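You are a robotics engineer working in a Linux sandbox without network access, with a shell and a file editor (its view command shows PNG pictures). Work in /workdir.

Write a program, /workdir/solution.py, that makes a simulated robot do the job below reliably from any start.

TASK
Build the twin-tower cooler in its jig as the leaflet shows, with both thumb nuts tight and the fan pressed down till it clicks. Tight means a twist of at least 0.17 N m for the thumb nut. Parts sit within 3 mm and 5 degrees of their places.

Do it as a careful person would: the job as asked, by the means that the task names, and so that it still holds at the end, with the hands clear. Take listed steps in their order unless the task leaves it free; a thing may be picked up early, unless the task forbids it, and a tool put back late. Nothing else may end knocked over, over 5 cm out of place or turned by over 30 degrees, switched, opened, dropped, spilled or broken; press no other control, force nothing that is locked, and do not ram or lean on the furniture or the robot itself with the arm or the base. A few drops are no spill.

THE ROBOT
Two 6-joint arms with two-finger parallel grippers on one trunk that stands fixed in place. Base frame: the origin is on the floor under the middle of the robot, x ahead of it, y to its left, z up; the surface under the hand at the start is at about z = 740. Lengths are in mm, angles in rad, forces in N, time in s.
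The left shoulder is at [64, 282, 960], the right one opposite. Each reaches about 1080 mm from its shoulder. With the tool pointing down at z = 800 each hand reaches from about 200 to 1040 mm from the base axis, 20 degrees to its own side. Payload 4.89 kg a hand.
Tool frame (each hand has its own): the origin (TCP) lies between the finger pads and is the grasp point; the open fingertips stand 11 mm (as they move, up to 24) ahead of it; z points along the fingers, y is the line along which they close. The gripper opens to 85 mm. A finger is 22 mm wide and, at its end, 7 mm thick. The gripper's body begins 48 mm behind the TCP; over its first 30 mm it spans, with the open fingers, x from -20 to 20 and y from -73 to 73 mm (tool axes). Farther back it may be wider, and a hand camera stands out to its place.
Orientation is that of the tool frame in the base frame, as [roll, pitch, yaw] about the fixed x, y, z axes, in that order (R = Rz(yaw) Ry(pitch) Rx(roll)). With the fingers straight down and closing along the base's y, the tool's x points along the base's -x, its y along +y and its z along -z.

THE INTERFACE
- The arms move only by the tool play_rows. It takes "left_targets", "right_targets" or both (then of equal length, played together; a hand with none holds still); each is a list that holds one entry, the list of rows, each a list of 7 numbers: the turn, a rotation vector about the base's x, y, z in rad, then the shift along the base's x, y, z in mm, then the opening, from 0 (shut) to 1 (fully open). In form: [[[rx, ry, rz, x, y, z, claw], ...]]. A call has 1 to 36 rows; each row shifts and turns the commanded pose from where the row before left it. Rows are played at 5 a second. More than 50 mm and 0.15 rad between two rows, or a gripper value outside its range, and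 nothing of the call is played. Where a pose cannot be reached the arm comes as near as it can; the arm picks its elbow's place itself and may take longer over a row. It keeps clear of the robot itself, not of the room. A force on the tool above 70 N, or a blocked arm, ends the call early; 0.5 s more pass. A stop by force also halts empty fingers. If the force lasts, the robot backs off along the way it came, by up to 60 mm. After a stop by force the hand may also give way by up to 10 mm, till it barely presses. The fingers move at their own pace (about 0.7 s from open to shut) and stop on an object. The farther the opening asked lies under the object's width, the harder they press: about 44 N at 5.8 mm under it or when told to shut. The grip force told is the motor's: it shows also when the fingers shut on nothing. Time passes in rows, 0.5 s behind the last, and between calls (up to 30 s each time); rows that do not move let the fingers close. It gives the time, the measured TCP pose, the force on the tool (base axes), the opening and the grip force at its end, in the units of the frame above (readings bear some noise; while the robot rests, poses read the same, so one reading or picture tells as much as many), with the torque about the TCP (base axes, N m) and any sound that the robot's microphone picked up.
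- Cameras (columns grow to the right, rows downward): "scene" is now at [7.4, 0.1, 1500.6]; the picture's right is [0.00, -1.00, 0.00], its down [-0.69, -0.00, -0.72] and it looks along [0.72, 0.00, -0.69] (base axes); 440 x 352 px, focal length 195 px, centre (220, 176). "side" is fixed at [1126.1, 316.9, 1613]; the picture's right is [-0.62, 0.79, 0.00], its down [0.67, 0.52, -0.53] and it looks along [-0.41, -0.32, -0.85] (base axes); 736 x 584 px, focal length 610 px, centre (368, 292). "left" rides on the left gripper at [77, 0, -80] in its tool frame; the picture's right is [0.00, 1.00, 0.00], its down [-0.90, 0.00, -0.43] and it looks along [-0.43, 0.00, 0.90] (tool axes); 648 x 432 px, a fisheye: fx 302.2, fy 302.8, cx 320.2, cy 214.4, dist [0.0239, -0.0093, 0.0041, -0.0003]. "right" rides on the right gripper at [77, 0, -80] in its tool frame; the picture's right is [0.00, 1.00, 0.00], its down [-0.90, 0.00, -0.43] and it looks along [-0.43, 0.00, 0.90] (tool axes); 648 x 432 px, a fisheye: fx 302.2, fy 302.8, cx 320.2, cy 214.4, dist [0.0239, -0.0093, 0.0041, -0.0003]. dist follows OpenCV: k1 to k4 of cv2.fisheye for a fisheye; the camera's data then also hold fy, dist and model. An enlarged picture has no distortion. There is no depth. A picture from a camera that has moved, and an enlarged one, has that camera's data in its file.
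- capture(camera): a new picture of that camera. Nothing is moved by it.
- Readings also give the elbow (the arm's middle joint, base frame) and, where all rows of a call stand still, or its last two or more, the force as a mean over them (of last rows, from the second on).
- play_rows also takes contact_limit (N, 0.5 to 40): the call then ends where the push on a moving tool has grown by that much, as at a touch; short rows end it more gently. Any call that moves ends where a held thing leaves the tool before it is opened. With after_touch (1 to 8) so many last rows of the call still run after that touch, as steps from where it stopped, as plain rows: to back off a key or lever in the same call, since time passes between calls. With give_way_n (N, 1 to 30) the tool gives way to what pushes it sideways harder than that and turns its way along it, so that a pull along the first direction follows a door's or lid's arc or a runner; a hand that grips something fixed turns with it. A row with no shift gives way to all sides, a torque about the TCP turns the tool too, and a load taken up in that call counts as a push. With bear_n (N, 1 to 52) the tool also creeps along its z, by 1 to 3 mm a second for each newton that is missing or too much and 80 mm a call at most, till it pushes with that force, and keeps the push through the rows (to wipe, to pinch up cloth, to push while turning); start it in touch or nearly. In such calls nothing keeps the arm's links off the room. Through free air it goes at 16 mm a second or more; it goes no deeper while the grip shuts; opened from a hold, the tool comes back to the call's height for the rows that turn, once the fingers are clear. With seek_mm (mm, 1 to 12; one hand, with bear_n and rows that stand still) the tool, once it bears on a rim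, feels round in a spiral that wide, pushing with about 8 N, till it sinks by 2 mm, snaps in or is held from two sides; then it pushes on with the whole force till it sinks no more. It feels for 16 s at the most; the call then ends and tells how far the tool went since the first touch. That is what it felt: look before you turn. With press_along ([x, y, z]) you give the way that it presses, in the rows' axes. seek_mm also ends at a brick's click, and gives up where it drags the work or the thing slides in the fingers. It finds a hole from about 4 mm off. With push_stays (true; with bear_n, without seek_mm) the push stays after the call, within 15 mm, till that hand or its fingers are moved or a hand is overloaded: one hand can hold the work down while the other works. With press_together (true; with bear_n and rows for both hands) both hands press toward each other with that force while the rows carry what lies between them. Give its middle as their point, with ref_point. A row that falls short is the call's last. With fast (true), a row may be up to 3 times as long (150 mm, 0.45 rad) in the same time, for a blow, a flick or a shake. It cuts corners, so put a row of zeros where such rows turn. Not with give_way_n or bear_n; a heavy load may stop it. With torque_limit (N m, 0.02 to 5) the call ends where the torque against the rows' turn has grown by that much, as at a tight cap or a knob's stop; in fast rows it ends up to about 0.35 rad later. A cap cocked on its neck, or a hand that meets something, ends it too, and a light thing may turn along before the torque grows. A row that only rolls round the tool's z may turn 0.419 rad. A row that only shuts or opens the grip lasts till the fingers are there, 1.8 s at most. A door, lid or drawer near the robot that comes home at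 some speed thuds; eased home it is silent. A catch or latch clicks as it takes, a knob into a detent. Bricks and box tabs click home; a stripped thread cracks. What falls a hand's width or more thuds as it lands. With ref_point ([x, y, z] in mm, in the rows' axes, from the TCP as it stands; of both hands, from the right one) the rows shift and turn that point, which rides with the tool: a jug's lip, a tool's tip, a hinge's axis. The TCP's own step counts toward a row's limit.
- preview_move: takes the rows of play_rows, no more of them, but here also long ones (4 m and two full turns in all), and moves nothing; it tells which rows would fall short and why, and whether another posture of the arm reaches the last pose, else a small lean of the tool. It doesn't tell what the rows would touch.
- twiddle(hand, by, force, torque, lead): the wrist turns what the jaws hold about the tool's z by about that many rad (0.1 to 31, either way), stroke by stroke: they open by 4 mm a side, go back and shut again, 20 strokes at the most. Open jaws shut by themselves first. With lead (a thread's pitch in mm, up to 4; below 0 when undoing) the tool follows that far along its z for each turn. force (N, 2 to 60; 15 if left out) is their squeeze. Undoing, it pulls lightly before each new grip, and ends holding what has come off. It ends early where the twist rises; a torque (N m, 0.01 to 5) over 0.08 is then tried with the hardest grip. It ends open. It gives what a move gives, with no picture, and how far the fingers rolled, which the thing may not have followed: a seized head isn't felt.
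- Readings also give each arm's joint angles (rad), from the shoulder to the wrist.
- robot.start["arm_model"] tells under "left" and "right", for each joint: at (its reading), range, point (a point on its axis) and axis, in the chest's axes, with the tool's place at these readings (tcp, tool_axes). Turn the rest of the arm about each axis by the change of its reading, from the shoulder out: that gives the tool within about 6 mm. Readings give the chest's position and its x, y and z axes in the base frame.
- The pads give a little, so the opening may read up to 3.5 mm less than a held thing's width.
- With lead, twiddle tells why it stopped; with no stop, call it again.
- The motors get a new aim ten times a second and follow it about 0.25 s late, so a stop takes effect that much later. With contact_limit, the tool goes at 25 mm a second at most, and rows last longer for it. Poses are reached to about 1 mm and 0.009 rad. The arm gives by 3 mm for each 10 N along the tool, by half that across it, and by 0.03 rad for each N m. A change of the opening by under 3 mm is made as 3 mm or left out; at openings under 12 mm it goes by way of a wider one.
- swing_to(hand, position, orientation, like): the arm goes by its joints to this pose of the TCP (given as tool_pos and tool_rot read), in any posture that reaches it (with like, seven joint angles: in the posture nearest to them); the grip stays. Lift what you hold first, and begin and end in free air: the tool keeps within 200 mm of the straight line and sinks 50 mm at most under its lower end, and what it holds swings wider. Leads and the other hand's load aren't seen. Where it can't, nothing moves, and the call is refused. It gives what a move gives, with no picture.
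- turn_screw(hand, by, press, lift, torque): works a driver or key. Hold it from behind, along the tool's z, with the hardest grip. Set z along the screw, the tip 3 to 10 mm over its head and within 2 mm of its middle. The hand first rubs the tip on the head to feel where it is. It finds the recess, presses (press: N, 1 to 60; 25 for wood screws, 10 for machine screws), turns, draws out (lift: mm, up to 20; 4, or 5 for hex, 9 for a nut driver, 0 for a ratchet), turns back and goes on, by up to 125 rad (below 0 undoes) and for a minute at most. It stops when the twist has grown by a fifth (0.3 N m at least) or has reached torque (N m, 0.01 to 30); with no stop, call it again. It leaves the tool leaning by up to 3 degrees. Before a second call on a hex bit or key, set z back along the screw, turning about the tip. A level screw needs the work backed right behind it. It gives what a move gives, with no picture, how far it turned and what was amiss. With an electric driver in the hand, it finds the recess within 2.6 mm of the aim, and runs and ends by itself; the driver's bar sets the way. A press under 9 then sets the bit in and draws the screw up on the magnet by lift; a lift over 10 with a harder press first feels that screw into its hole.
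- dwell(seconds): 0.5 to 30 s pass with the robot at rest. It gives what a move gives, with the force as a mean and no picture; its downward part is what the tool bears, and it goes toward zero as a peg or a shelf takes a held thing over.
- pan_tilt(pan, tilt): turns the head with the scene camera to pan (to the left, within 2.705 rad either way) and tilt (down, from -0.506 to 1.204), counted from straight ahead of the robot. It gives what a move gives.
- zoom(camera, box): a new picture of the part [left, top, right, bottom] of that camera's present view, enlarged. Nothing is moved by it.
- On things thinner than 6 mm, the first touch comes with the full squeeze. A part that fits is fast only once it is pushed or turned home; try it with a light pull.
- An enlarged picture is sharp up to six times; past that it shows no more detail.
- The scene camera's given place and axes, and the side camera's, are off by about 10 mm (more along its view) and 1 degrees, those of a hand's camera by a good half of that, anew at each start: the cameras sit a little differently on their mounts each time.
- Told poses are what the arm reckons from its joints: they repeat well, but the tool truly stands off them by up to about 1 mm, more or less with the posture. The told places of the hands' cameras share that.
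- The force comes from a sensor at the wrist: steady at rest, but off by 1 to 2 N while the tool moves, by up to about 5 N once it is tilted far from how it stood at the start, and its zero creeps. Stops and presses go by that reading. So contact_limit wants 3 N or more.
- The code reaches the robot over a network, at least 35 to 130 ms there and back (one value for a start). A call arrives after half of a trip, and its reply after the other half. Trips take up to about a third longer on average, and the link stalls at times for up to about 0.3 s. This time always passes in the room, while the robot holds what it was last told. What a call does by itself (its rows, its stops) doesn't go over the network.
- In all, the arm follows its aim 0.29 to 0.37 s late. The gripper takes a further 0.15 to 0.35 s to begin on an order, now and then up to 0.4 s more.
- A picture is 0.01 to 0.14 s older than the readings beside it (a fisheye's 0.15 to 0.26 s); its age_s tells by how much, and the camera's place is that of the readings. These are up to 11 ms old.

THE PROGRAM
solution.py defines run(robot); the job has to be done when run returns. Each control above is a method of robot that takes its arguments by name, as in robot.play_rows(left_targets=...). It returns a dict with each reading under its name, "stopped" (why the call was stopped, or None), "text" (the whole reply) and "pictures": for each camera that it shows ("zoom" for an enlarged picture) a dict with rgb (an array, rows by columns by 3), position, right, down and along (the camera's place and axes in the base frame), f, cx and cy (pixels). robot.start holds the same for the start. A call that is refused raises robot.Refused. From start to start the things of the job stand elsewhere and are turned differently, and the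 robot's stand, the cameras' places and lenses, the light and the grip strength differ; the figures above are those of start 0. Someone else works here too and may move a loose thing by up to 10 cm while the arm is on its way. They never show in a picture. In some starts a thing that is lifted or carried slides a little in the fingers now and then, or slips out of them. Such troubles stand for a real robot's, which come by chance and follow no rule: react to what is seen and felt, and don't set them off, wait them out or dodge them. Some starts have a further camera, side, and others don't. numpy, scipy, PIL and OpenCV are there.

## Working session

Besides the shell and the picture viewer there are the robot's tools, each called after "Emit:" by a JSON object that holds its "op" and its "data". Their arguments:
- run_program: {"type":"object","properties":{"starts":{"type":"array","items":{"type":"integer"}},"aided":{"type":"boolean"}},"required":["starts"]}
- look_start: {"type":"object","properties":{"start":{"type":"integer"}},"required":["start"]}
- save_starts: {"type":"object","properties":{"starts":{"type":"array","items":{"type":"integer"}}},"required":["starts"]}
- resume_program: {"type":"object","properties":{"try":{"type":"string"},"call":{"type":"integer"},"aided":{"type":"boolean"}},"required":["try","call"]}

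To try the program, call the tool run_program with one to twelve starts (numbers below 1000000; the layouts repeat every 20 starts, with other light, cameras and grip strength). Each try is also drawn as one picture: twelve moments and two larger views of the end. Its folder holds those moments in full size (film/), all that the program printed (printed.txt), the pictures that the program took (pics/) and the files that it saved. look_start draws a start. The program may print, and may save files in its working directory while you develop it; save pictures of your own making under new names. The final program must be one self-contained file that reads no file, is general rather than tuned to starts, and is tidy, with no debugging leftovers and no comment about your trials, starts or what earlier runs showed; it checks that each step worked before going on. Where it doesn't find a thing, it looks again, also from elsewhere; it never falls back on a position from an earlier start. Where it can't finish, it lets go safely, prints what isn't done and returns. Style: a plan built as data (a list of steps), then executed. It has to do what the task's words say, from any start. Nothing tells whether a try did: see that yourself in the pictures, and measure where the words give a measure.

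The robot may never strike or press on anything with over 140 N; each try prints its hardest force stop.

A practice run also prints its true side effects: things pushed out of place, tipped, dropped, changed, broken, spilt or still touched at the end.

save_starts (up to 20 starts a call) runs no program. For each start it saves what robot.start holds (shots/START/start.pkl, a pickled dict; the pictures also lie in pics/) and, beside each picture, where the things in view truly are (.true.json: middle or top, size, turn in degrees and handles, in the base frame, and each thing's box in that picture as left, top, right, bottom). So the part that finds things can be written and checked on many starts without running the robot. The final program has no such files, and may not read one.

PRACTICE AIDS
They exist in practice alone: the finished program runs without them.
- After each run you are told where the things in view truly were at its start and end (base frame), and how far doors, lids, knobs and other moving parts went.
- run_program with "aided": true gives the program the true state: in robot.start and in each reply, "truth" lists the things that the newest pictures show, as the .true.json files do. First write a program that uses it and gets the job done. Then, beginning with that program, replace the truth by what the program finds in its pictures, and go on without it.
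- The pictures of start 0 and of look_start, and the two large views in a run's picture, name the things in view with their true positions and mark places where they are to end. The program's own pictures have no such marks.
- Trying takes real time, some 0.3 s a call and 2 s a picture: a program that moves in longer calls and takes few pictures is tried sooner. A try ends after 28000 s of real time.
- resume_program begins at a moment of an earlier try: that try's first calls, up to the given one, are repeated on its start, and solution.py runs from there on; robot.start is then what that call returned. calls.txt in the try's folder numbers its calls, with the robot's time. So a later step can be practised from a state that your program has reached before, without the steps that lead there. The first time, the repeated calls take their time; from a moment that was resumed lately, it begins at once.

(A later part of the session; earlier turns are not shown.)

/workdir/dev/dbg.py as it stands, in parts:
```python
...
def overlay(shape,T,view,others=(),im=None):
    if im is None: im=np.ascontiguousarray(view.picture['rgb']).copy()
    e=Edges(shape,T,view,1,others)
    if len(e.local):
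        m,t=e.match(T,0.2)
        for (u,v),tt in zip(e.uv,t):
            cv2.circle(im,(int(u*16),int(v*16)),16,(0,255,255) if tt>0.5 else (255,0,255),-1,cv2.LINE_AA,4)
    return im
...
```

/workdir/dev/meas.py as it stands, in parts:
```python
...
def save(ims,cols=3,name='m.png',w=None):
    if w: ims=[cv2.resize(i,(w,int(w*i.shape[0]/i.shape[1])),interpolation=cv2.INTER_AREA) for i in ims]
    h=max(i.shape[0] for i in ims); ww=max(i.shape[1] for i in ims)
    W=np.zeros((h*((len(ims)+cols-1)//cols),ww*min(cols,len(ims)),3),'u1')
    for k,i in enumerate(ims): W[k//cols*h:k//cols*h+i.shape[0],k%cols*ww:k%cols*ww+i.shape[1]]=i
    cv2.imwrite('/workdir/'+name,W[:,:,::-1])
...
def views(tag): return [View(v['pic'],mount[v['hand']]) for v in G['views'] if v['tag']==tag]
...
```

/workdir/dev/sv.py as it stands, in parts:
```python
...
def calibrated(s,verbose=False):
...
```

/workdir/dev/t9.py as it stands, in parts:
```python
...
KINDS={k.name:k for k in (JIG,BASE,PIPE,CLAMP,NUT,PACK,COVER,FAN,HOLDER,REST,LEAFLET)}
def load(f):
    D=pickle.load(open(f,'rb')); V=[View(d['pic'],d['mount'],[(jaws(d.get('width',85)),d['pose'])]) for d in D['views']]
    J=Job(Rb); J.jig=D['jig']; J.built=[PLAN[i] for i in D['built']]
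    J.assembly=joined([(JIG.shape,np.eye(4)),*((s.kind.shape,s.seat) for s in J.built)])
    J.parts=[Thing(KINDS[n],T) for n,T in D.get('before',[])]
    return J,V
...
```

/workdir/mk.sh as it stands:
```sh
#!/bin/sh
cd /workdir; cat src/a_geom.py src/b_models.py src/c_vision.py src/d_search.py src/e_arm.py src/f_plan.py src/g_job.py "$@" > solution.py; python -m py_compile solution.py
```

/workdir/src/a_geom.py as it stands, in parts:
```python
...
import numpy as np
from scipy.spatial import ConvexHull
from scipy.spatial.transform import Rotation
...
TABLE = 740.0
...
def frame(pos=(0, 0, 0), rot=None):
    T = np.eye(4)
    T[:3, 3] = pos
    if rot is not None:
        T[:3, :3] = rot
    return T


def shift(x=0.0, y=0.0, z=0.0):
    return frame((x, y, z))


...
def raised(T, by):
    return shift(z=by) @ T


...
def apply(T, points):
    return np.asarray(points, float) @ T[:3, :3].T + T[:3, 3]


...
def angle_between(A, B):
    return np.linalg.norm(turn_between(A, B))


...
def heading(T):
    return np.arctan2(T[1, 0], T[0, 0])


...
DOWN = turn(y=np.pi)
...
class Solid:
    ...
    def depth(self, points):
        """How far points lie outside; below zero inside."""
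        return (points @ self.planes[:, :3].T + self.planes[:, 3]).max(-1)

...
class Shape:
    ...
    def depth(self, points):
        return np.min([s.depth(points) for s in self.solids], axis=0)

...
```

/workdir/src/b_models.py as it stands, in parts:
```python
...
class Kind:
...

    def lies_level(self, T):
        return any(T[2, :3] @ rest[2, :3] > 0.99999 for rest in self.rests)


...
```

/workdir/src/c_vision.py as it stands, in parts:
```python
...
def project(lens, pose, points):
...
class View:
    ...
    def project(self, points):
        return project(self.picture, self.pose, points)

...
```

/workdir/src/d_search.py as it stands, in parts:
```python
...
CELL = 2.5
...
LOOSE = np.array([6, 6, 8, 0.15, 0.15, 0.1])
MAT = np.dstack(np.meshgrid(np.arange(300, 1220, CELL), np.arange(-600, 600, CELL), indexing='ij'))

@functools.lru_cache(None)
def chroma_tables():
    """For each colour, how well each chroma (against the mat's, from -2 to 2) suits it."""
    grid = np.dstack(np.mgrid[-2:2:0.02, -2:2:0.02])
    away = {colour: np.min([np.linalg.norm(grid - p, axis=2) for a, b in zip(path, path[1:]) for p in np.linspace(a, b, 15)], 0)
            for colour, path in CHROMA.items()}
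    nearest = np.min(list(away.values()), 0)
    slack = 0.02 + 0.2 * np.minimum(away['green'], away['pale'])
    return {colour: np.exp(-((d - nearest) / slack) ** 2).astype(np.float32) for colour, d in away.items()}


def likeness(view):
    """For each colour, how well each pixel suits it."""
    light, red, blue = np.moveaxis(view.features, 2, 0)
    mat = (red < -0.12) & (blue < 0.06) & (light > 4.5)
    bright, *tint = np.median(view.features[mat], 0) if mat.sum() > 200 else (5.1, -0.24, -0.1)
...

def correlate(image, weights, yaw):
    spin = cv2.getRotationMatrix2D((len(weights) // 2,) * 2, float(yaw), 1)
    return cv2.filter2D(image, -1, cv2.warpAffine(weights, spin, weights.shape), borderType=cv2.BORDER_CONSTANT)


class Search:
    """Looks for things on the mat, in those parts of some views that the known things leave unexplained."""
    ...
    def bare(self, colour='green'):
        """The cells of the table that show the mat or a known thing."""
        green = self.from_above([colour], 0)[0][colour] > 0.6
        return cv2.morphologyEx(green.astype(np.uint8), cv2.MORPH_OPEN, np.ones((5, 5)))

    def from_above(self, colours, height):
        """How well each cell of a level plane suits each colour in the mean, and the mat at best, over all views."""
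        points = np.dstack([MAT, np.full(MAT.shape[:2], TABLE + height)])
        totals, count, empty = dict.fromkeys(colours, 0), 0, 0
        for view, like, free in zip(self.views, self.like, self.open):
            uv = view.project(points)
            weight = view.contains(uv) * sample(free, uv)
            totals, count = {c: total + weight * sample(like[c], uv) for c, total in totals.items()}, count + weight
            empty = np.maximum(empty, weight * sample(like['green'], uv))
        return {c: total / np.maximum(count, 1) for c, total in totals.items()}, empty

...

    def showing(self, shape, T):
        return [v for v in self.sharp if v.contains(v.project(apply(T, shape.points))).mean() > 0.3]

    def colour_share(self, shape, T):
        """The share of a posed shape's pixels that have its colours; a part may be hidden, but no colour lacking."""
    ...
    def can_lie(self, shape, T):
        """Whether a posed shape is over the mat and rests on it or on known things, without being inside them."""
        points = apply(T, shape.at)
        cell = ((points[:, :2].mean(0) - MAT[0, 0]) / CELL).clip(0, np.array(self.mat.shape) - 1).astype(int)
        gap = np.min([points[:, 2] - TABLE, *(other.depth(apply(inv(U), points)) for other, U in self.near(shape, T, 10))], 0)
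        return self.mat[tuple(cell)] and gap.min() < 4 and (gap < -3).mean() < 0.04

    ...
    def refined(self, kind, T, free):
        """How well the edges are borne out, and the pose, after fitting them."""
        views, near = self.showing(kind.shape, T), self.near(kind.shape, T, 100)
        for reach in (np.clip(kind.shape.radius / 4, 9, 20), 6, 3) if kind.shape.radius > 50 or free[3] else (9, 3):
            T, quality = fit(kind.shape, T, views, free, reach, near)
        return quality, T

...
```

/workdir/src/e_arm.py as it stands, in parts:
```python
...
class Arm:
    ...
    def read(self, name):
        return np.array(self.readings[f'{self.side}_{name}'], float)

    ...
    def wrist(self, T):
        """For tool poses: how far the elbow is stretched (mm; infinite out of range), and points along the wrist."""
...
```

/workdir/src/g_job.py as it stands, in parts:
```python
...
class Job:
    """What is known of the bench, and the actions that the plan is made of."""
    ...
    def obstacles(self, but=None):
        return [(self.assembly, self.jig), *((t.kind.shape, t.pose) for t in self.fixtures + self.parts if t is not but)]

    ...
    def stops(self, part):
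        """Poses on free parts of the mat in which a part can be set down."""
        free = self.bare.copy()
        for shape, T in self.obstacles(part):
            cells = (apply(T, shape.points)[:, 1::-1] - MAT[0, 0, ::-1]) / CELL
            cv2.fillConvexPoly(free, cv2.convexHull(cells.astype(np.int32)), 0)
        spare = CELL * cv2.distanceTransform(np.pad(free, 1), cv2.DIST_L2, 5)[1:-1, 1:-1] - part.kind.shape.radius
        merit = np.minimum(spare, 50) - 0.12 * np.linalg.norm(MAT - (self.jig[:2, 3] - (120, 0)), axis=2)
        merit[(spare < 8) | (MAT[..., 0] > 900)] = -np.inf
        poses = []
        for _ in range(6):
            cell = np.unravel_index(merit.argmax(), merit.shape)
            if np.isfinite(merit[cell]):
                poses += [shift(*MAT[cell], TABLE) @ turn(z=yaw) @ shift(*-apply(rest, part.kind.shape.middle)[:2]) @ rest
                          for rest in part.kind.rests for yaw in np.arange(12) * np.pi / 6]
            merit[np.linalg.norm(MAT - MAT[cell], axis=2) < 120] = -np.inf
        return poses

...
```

View /workdir/runs/018_start140/film.png

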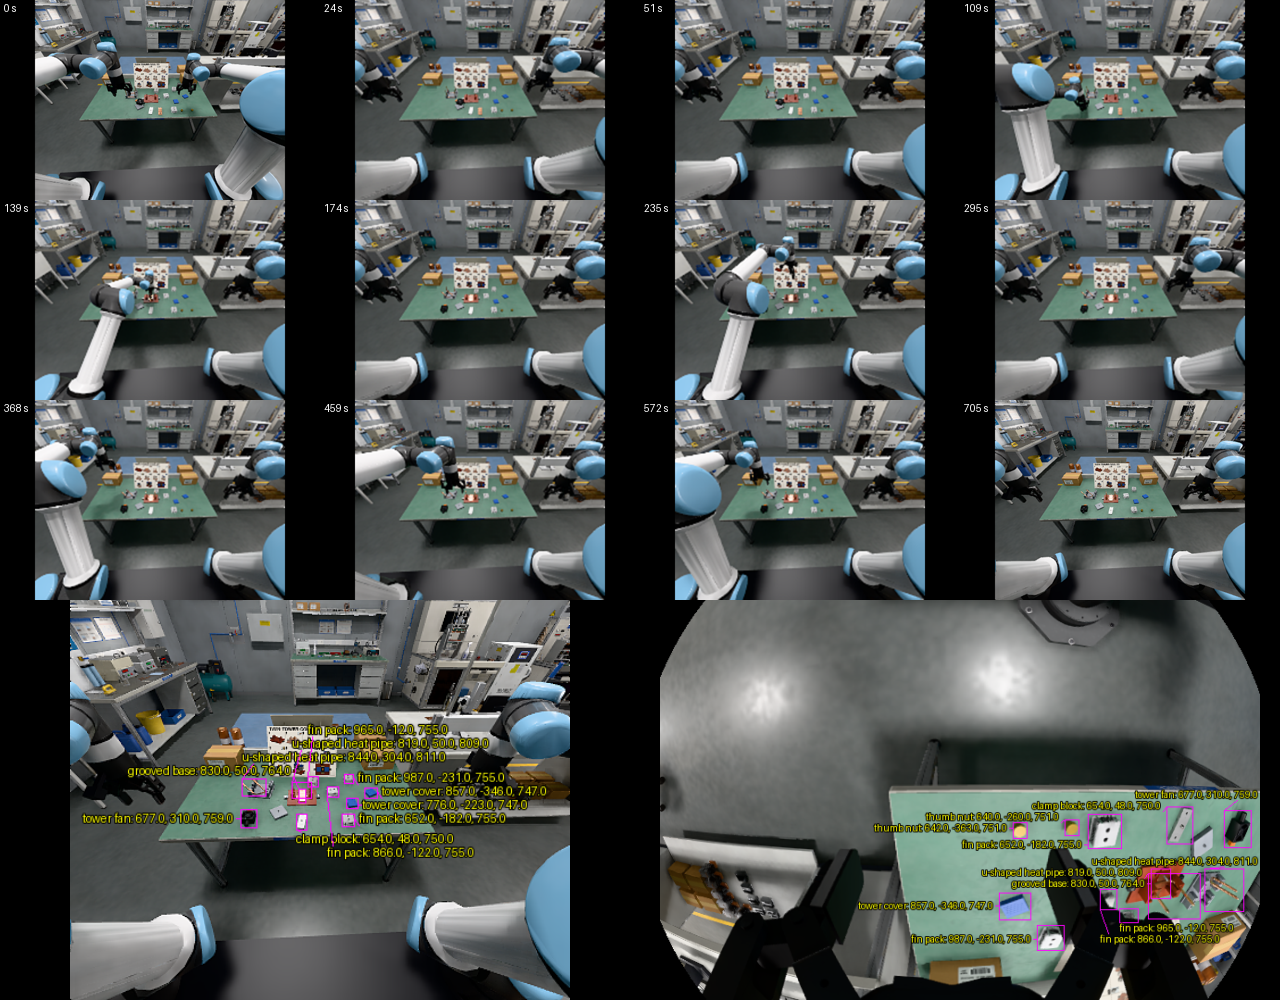

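```bash
cd /workdir && cat dev/sv.py | head -40; python - <<'E'
import json,glob,pickle,numpy as np
__name__='x'
exec(open('dev/t9.py').read())
for n in list(range(25))+[36,40,41]:
    s=pickle.load(open(f'shots/{n}/start.pkl','rb'))
    th={}
    for f in glob.glob(f'shots/{n}/pics/*.true.json'):
        d=json.load(open(f)); d=d if isinstance(d,list) else d.get('things',d)
        for t in d: th.setdefault(t['name'],t)
    if n==0: print(list(th), th[list(th)[0]])
    class R: start=s
    J=Job(R)
    jig=[t for k,t in th.items() if 'jig' in k]
    if not jig: print(n,'no jig'); continue
    p=jig[0].get('middle') or jig[0].get('top')
    T=shift(p[0]+33,p[1],805)@DOWN
    print(n,np.round(p),np.round(s['chest position']),[[int(min(a.wrist(raised(T,u))[0],9999)) for u in (0,45)] for a in J.arms])
E
```

```text
import glob, json, os, pickle, sys, time
exec(''.join(open(f'/workdir/src/{n}.py').read() for n in ('a_geom','b_models','c_vision')))
if os.path.exists('/workdir/src/d_search.py'): exec(open('/workdir/src/d_search.py').read())
np.set_printoptions(precision=2,suppress=True,linewidth=170)
_m=open('/workdir/dev/meas.py').read(); exec(_m[_m.index('def overlay'):_m.index('def edge_scan')])
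NAMES={'grooved base':BASE,'clamp block':CLAMP,'u-shaped heat pipe':PIPE,'fin pack':PACK,'tower cover':COVER,'thumb nut':NUT,'tower fan':FAN,'fan rest':REST,'pipe holder':HOLDER}
def truth(s):
    th={}
    for f in glob.glob(f'/workdir/shots/{s%20}/pics/*.true.json'):
        for x in json.load(open(f))['things']: th[(x['name'],tuple(x['centre']))]=x
    return list(th.values())
def survey(s):
    m={h:np.eye(4) for h in HANDS}
    D=pickle.load(open(sorted(glob.glob(f'/workdir/runs/*_start{s}/survey.pkl'))[-1],'rb'))
    V=[View(d['pic'],m[d['side']],[(jaws(85),d['pose'])]) for d in D]
    return V

def survey(s,cal=False):
    m={h:np.eye(4) for h in HANDS}
    D=pickle.load(open(sorted(glob.glob(f'/workdir/runs/*_start{s}/survey.pkl'))[-1],'rb'))
    V=[View(d['pic'],m[d['side']],[(jaws(85),d['pose'])]) for d in D]
    for v,d in zip(V,D): v.side=d['side']; v.cal=d.get('cal',False)
    return V
PAL={'green':(0,120,0),'pale':(230,230,230),'blue':(0,0,255),'copper':(200,110,60),'brass':(230,220,0),'red':(255,0,0),'orange':(255,150,0),'black':(0,0,0)}
def labels(like):
    w=sum(like[c] for c in PAL)[...,None]
    return ((sum(like[c][...,None]*np.array(PAL[c]) for c in PAL)+np.array([255,0,255])*1e-3)/(w+1e-3)).astype('u1')
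def calibrated(s,verbose=False):
    V=survey(s); S=Search(V[:8]); jig0=S.guesses(JIG,0,1)[0]; J=[]
    for side in HANDS:
        jig=jig0; C=[v for v in V if v.side==side]
        for reach in (14,6,6,2):
            jig,q=fit(JIG.shape,jig,C,[8,8,0,0,0,.1],reach,mount_free=[5,5,9,.01,.01,.01])
        J.append(jig)
        if verbose: print(s,side,jig[:3,3],round(np.degrees(heading(jig)),2),round(q,2),C[0].mount[:3,3],np.degrees(Rotation.from_matrix(C[0].mount[:3,:3]).as_rotvec()))
    return V,J[0]
['grooved base', 'clamp block', 'u-shaped heat pipe', 'fin pack', 'tower cover', 'thumb nut', 'tower fan', 'fan rest', 'pipe holder'] {'name': 'grooved base', 'centre': [645.0, -44.0, 754.0], 'size': [36.0, 88.0, 29.0], 'yaw': -91.0, 'tilt': 0, 'foot_top_z': [740.0, 769.0], 'box': [360, 241, 408, 287]}
0 no jig
1 no jig
2 no jig
3 no jig
4 no jig
5 no jig
6 no jig
7 no jig
8 no jig
9 no jig
10 no jig
11 no jig
12 no jig
13 no jig
14 no jig
15 no jig
16 no jig
17 no jig
18 no jig
19 no jig
20 no jig
21 no jig
22 no jig
23 no jig
24 no jig
36 no jig
40 no jig
41 no jig
```

```bash
cd /workdir && python - <<'E'
import json,glob,pickle,numpy as np
__name__='x'
exec(open('dev/t9.py').read())
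f=glob.glob('shots/0/pics/*.true.json')[0]
d=json.load(open(f)); print({k:(v if k!='things' else len(v)) for k,v in d.items()})
J=Job(Rb)
seen={}
for f in sorted(glob.glob('runs/01[678]*/cal.pkl')):
    c=pickle.load(open(f,'rb')); n=int(f.split('start')[1].split('/')[0]); seen[n%20]=c['jig']
for s in range(120,130):
    if s%20 not in seen:
        try: seen[s%20]=calibrated(s)[1]
        except Exception as e: print(s,e)
for n in sorted(seen):
    p=seen[n][:3,3]; T=shift(p[0]+33,p[1],805)@DOWN
    print(n,p.round(),round(np.degrees(heading(seen[n]))),[[int(min(a.wrist(raised(T,u))[0],9999)) for u in (0,45)] for a in J.arms], 'fan',[int(a.wrist(shift(p[0],p[1],740+30+95+107)@DOWN)[0]) for a in J.arms])
E
```

```text
{'time_s': 0.0, 'things': 15}
0 [830.  50. 740.] 90 [[778, 785], [825, 831]] fan [785, 831]
1 [679. 150. 740.] 90 [[599, 607], [760, 766]] fan [616, 773]
2 [681. 151. 740.] 90 [[600, 608], [762, 768]] fan [617, 775]
3 [780. 100. 740.] 90 [[712, 718], [809, 815]] fan [722, 818]
4 [830.   0. 740.] 90 [[800, 806], [800, 806]] fan [807, 807]
5 [780. 151. 740.] 90 [[693, 700], [839, 845]] fan [704, 847]
6 [780.   0. 740.] 90 [[756, 763], [756, 763]] fan [766, 765]
7 [630. 101. 740.] 90 [[575, 584], [690, 697]] fan [596, 707]
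8 [730.   0. 740.] 90 [[713, 720], [713, 720]] fan [725, 725]
9 [730.  -1. 740.] 90 [[714, 721], [712, 719]] fan [726, 724]
10 [679.  99. 740.] 90 [[620, 628], [727, 734]] fan [637, 741]
11 [681.  50. 740.] 90 [[645, 652], [699, 706]] fan [660, 713]
12 [631.  -1. 740.] 90 [[629, 637], [628, 636]] fan [647, 647]
13 [681. -50. 740.] 90 [[699, 706], [644, 652]] fan [713, 660]
14 [680.  50. 740.] 90 [[644, 651], [698, 705]] fan [660, 712]
15 [730. 100. 740.] 90 [[666, 673], [769, 775]] fan [679, 780]
16 [830.   0. 740.] 90 [[801, 807], [801, 807]] fan [807, 807]
17 [680.  49. 740.] 90 [[644, 652], [698, 705]] fan [660, 712]
18 [729. 100. 740.] 90 [[665, 673], [768, 774]] fan [678, 779]
19 [680. 150. 740.] 90 [[599, 608], [761, 767]] fan [617, 774]
```

```bash
cd /workdir && cp -r src src_018 && python - <<'E'
import re
p='src/d_search.py'; s=open(p).read()
s=s.replace('''    def showing(self, shape, T):''','''    def tumbles(self, kind, most=10):
        """Rough poses, any way up and at any height, in which the thing best fills the space that has its colours."""
        layers = [self.from_above(kind.colours, height)[0] for height in np.arange(0, 150, 2 * CELL)]
        spaces = np.array([[layer[c] ** 2 * self.mat for layer in layers] for c in kind.colours]).transpose(0, 2, 3, 1)
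        spaces = np.pad(np.float32([*spaces, spaces.max(0)]), ((0, 0), (1, 1), (1, 1), (1, 1)))
        origin, cell = np.r_[MAT[0, 0], TABLE] - CELL * np.array([1, 1, 2]), CELL * np.array([1, 1, 2])
        points, space, weights = probes(kind)
        seeds = np.argwhere(spaces[-1] > 0.5 * ndimage.minimum_filter(spaces[-1], (2, 2, 1)).max())
        if not len(seeds):
            return []

        def score(spins, places):
            cells = ((points @ spins.as_matrix().transpose(0, 2, 1) + places[:, None] - origin) / cell).round().astype(int)
            return spaces[(space, *np.moveaxis(cells.clip(0, np.array(spaces.shape[1:]) - 1), 2, 0))] @ weights

        random, count = np.random.default_rng(len(self.views)), 3000
        spins = Rotation.from_quat(random.normal(size=(count, 4)))
        places = origin + cell * random.choice(seeds, count) - spins.apply(random.choice(points[weights > 0], count))
        scores = score(spins, places)
        for stride in np.geomspace(12, 1, 200):
            spun = Rotation.from_rotvec(random.normal(size=(count, 3)) * stride / kind.shape.radius) * spins
            pivots = random.choice(points, count)
            moved = places + spins.apply(pivots) - spun.apply(pivots) + random.normal(size=(count, 3)) * stride / 3
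            new = score(spun, moved)
            better = new > scores
            spins = Rotation.from_quat(np.where(better[:, None], spun.as_quat(), spins.as_quat()))
            places, scores = np.where(better[:, None], moved, places), np.maximum(scores, new)
        found = []
        for i in np.argsort(-scores)[:count // 3]:
            T = frame(places[i], spins[i].as_matrix())
            if len(found) < most and not any(kind.same(T, U, 10, 0.3) for U in found):
                found.append(T)
        return found

    def showing(self, shape, T):''')
s=s.replace('''def correlate(image''','''@functools.lru_cache(None)
def probes(kind):
    """Points in and just outside a thing, with the number of the colour to be found there and their weights."""
    shape, random = kind.shape, np.random.default_rng(0)
    points = random.uniform(shape.points.min(0) - 9, shape.points.max(0) + 9, (20000, 3))
    depths = np.array([solid.depth(points) for solid in shape.solids])
    colours = np.array([str(solid.colour) for solid in shape.solids])[depths.argmin(0)]
    inner = [points[(np.abs(depths.min(0) + 3) < 1.5) & (colours == c)][:60 // len(kind.colours)] for c in kind.colours]
    groups = [*inner, points[np.abs(depths.min(0) - 6) < 2][:60]]
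    shares = [1 / len(inner)] * len(inner) + [-0.7]
    return (np.vstack(groups), np.hstack([[n] * len(group) for n, group in enumerate(groups)]),
            np.hstack([[share / len(group)] * len(group) for share, group in zip(shares, groups)]))


def correlate(image''')
open(p,'w').write(s)
p='src/a_geom.py'; s=open(p).read()
s=s.replace('from scipy.spatial import ConvexHull','from scipy import ndimage\nfrom scipy.spatial import ConvexHull')
open(p,'w').write(s)
p='src/b_models.py'; s=open(p).read()
s=s.replace('''    def lies_level(self, T):''','''    def same(self, T, U, mm, rad):
        """Whether two poses of the thing look alike, within limits."""
        return np.linalg.norm(apply(T - U, self.shape.middle)) < mm and any(angle_between(T @ A, U) < rad for A in self.alike)

    def lies_level(self, T):''')
open(p,'w').write(s)
E
cat > dev/t15.py <<'E'
# 6-DOF search test: t15.py STOCKPKL kindname [views]
import sys
__name__='x'; exec(open('/workdir/dev/t9.py').read())
J,V=load(sys.argv[1]); kind=[k for n,k in KINDS.items() if sys.argv[2] in n and k.pinches][0]
known=[(J.assembly,J.jig)]+[(t.kind.shape,t.pose) for t in J.parts if t.kind is not kind]
S=Search(V,known); t=time.time(); G=S.tumbles(kind); print('tumbles',round(time.time()-t,1))
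res=[]
for T in G:
    t=time.time(); q,U=S.refined(kind,T,LOOSE)
    print(apply(T,kind.shape.middle).round(),T[2,:3],round(S.colour_share(kind.shape,T),2),'->',apply(U,kind.shape.middle).round(),U[2,:3],f'q{q:.2f} c{S.colour_share(kind.shape,U):.2f}',bool(S.can_lie(kind.shape,U)),round(time.time()-t,1)); res.append((q*S.colour_share(kind.shape,U),U))
U=max(res,key=first)[1]; ims=[]
for v in S.showing(kind.shape,U)[:8]:
    im=overlay(kind.shape,U,v); uv=v.project(apply(U,kind.shape.points)); c=((uv.min(0)+uv.max(0))/2).astype(int); h=int(np.ptp(uv,axis=0).max()/2+25)
    im=cv2.copyMakeBorder(im,h*2,h*2,h*2,h*2,0)[c[1]+h:c[1]+3*h,c[0]+h:c[0]+3*h]
    if im.size: ims.append(cv2.resize(im,(300,300)))
save(ims,4,w=300)
E
python dev/t15.py runs/018_start140/stock014.pkl pipe; ls runs/018_start144/stock* runs/018_start135/stock* runs/017_start121/stock*
```

```text
tumbles 11.4
[1112.  508.  856.] [ 0.    0.81 -0.58] 0.97 -> [1101.  504.  858.] [-0.08  0.82 -0.56] q0.25 c0.70 False 0.1
[1104.  505.  849.] [ 0.06 -0.71  0.7 ] 0.83 -> [1103.  500.  838.] [ 0.07 -0.68  0.73] q0.37 c0.41 False 0.1
[1097.  492.  853.] [ 0.64 -0.77  0.07] 0.75 -> [1091.  501.  839.] [ 0.72 -0.69 -0.08] q0.37 c0.31 False 0.0
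[1108.  517.  841.] [-0.41 -0.77  0.49] 0.81 -> [1102.  528.  835.] [-0.41 -0.74  0.53] q0.48 c0.33 False 0.1
[1140. -520.  820.] [0.25 0.72 0.65] 0.9 -> [1146. -520.  809.] [0.21 0.74 0.64] q0.38 c0.84 False 0.1
[1110.  509.  855.] [ 0.64  0.76 -0.1 ] 0.96 -> [1110.  492.  852.] [ 0.59  0.76 -0.28] q0.21 c0.62 False 0.1
[1101.  500.  870.] [0.02 0.85 0.52] 0.88 -> [1108.  489.  875.] [-0.07  0.79  0.61] q0.38 c0.70 False 0.1
[1114.  508.  847.] [ 0.08 -0.67  0.74] 0.85 -> [1113.  500.  837.] [-0.01 -0.68  0.74] q0.27 c0.48 False 0.1
[1112.  500.  850.] [ 0.71 -0.7   0.04] 0.86 -> [1100.  501.  842.] [ 0.7  -0.72  0.05] q0.28 c0.56 False 0.0
[1142. -514.  816.] [-0.63 -0.71 -0.3 ] 0.93 -> [1139. -520.  815.] [-0.65 -0.74 -0.18] q0.37 c0.80 False 0.0
runs/017_start121/stock001.pkl
runs/017_start121/stock018.pkl
runs/017_start121/stock019.pkl
runs/017_start121/stock020.pkl
runs/017_start121/stock021.pkl
runs/018_start135/stock001.pkl
runs/018_start135/stock013.pkl
runs/018_start135/stock033.pkl
runs/018_start135/stock044.pkl
runs/018_start135/stock051.pkl
runs/018_start135/stock052.pkl
runs/018_start135/stock053.pkl
runs/018_start135/stock054.pkl
runs/018_start135/stock055.pkl
runs/018_start144/stock001.pkl
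runs/018_start144/stock011.pkl
runs/018_start144/stock014.pkl
runs/018_start144/stock015.pkl
runs/018_start144/stock016.pkl
runs/018_start144/stock017.pkl
```

View /workdir/m.png

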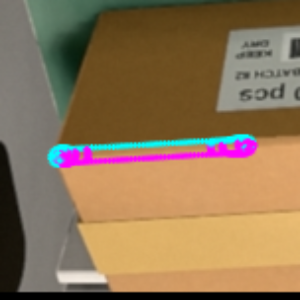

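```bash
cd /workdir && python - <<'E'
p='src/d_search.py'; s=open(p).read()
s=s.replace('''    def from_above(self, colours, height):
        """How well each cell of a level plane suits each colour in the mean, and the mat at best, over all views."""''','''    def from_above(self, colours, height, fewest=1):
        """How well each cell of a level plane suits each colour in the mean, and the mat at best, over all views."""''')
s=s.replace("return {c: total / np.maximum(count, 1) for c, total in totals.items()}, empty","return {c: total / np.maximum(count, fewest) for c, total in totals.items()}, empty")
s=s.replace("layers = [self.from_above(kind.colours, height)[0]","layers = [self.from_above(kind.colours, height, 3)[0]")
s=s.replace("""        spaces = np.array([[layer[c] ** 2 * self.mat for layer""","""        around = self.mat * (spare_room(np.ones_like(self.mat), self.known) < 1.5 * kind.shape.radius)
        spaces = np.array([[layer[c] ** 2 * around for layer""")
s=s.replace('''def correlate(image''','''def spare_room(free, posed):
    """For each cell of the table, how far it is from cells that are not free or lie under one of the posed shapes."""
    free = free.copy()
    for shape, T in posed:
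        cells = (apply(T, shape.points)[:, 1::-1] - MAT[0, 0, ::-1]) / CELL
        cv2.fillConvexPoly(free, cv2.convexHull(cells.astype(np.int32)), 0)
    return CELL * cv2.distanceTransform(free, cv2.DIST_L2, 5)


def correlate(image''')
open(p,'w').write(s)
p='src/g_job.py'; s=open(p).read()
s=s.replace('''        free = self.bare.copy()
        for shape, T in self.obstacles(part):
            cells = (apply(T, shape.points)[:, 1::-1] - MAT[0, 0, ::-1]) / CELL
            cv2.fillConvexPoly(free, cv2.convexHull(cells.astype(np.int32)), 0)
        spare = CELL * cv2.distanceTransform(np.pad(free, 1), cv2.DIST_L2, 5)[1:-1, 1:-1] - part.kind.shape.radius
''','''        spare = spare_room(np.pad(self.bare[1:-1, 1:-1], 1), self.obstacles(part)) - part.kind.shape.radius
''')
open(p,'w').write(s)
E
python dev/t15.py runs/018_start140/stock014.pkl pipe;  python dev/t15.py runs/018_start140/stock013.pkl pipe
```

```text
tumbles 10.8
[841. 294. 820.] [ 0.84 -0.14  0.53] 0.64 -> [841. 298. 809.] [ 0.81 -0.2   0.55] q0.43 c0.60 True 0.3
[845. 300. 809.] [ 0.55 -0.16 -0.82] 0.68 -> [840. 297. 803.] [ 0.53 -0.15 -0.83] q0.43 c0.44 True 0.2
[844. 313. 829.] [0.5  0.14 0.85] 0.64 -> [844. 305. 811.] [0.5  0.16 0.85] q0.65 c0.65 True 0.2
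[844. 304. 815.] [ 0.73 -0.13  0.68] 0.64 -> [843. 300. 811.] [ 0.83 -0.15  0.54] q0.48 c0.63 True 0.3
[836. 298. 820.] [0.45 0.24 0.86] 0.53 -> [844. 305. 812.] [0.5  0.16 0.85] q0.66 c0.65 True 0.3
[848. 315. 808.] [ 0.91  0.15 -0.38] 0.62 -> [841. 303. 809.] [ 0.87  0.21 -0.45] q0.43 c0.52 True 0.3
[852. 313. 814.] [0.75 0.05 0.65] 0.6 -> [844. 305. 811.] [0.51 0.16 0.85] q0.66 c0.65 True 0.3
[843. 304. 820.] [0.97 0.15 0.19] 0.61 -> [841. 299. 791.] [ 0.98  0.16 -0.1 ] q0.42 c0.32 False 0.3
[841. 293. 816.] [ 0.98 -0.14  0.13] 0.57 -> [843. 290. 783.] [ 0.92 -0.21  0.34] q0.37 c0.50 False 0.3
[843. 308. 815.] [-0.81 -0.12 -0.57] 0.66 -> [843. 304. 810.] [-0.85 -0.18 -0.5 ] q0.45 c0.57 True 0.3
tumbles 6.9
[845. 295. 804.] [-0.97  0.14  0.2 ] 0.68 -> [849. 295. 752.] [-0.93  0.23  0.29] q0.45 c0.47 False 0.2
[847. 308. 803.] [ 0.57 -0.17  0.8 ] 0.71 -> [850. 314. 765.] [ 0.58 -0.21  0.79] q0.42 c0.45 False 0.1
[842. 297. 810.] [0.38 0.17 0.91] 0.68 -> [843. 304. 807.] [0.31 0.18 0.93] q0.49 c0.63 True 0.2
[852. 319. 800.] [ 0.81 -0.17  0.56] 0.65 -> [846. 309. 792.] [ 0.83 -0.24  0.5 ] q0.43 c0.59 False 0.2
[853. 321. 798.] [0.52 0.17 0.84] 0.69 -> [845. 306. 811.] [0.5  0.16 0.85] q0.67 c0.68 True 0.2
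[851. 324. 807.] [0.85 0.17 0.5 ] 0.66 -> [857. 317. 746.] [0.95 0.19 0.24] q0.49 c0.47 False 0.1
[852. 321. 796.] [ 0.86  0.2  -0.47] 0.69 -> [847. 304. 779.] [ 0.87  0.19 -0.45] q0.46 c0.50 False 0.2
[841. 311. 799.] [ 0.91  0.29 -0.28] 0.56 -> [846. 288. 769.] [ 0.81  0.29 -0.52] q0.46 c0.41 False 0.2
[850. 335. 793.] [ 0.94  0.28 -0.17] 0.54 -> [859. 329. 766.] [ 0.92  0.27 -0.29] q0.42 c0.49 False 0.2
[853. 331. 794.] [-0.   -0.25  0.97] 0.68 -> [847. 319. 800.] [-0.01 -0.23  0.97] q0.48 c0.72 True 0.2
```

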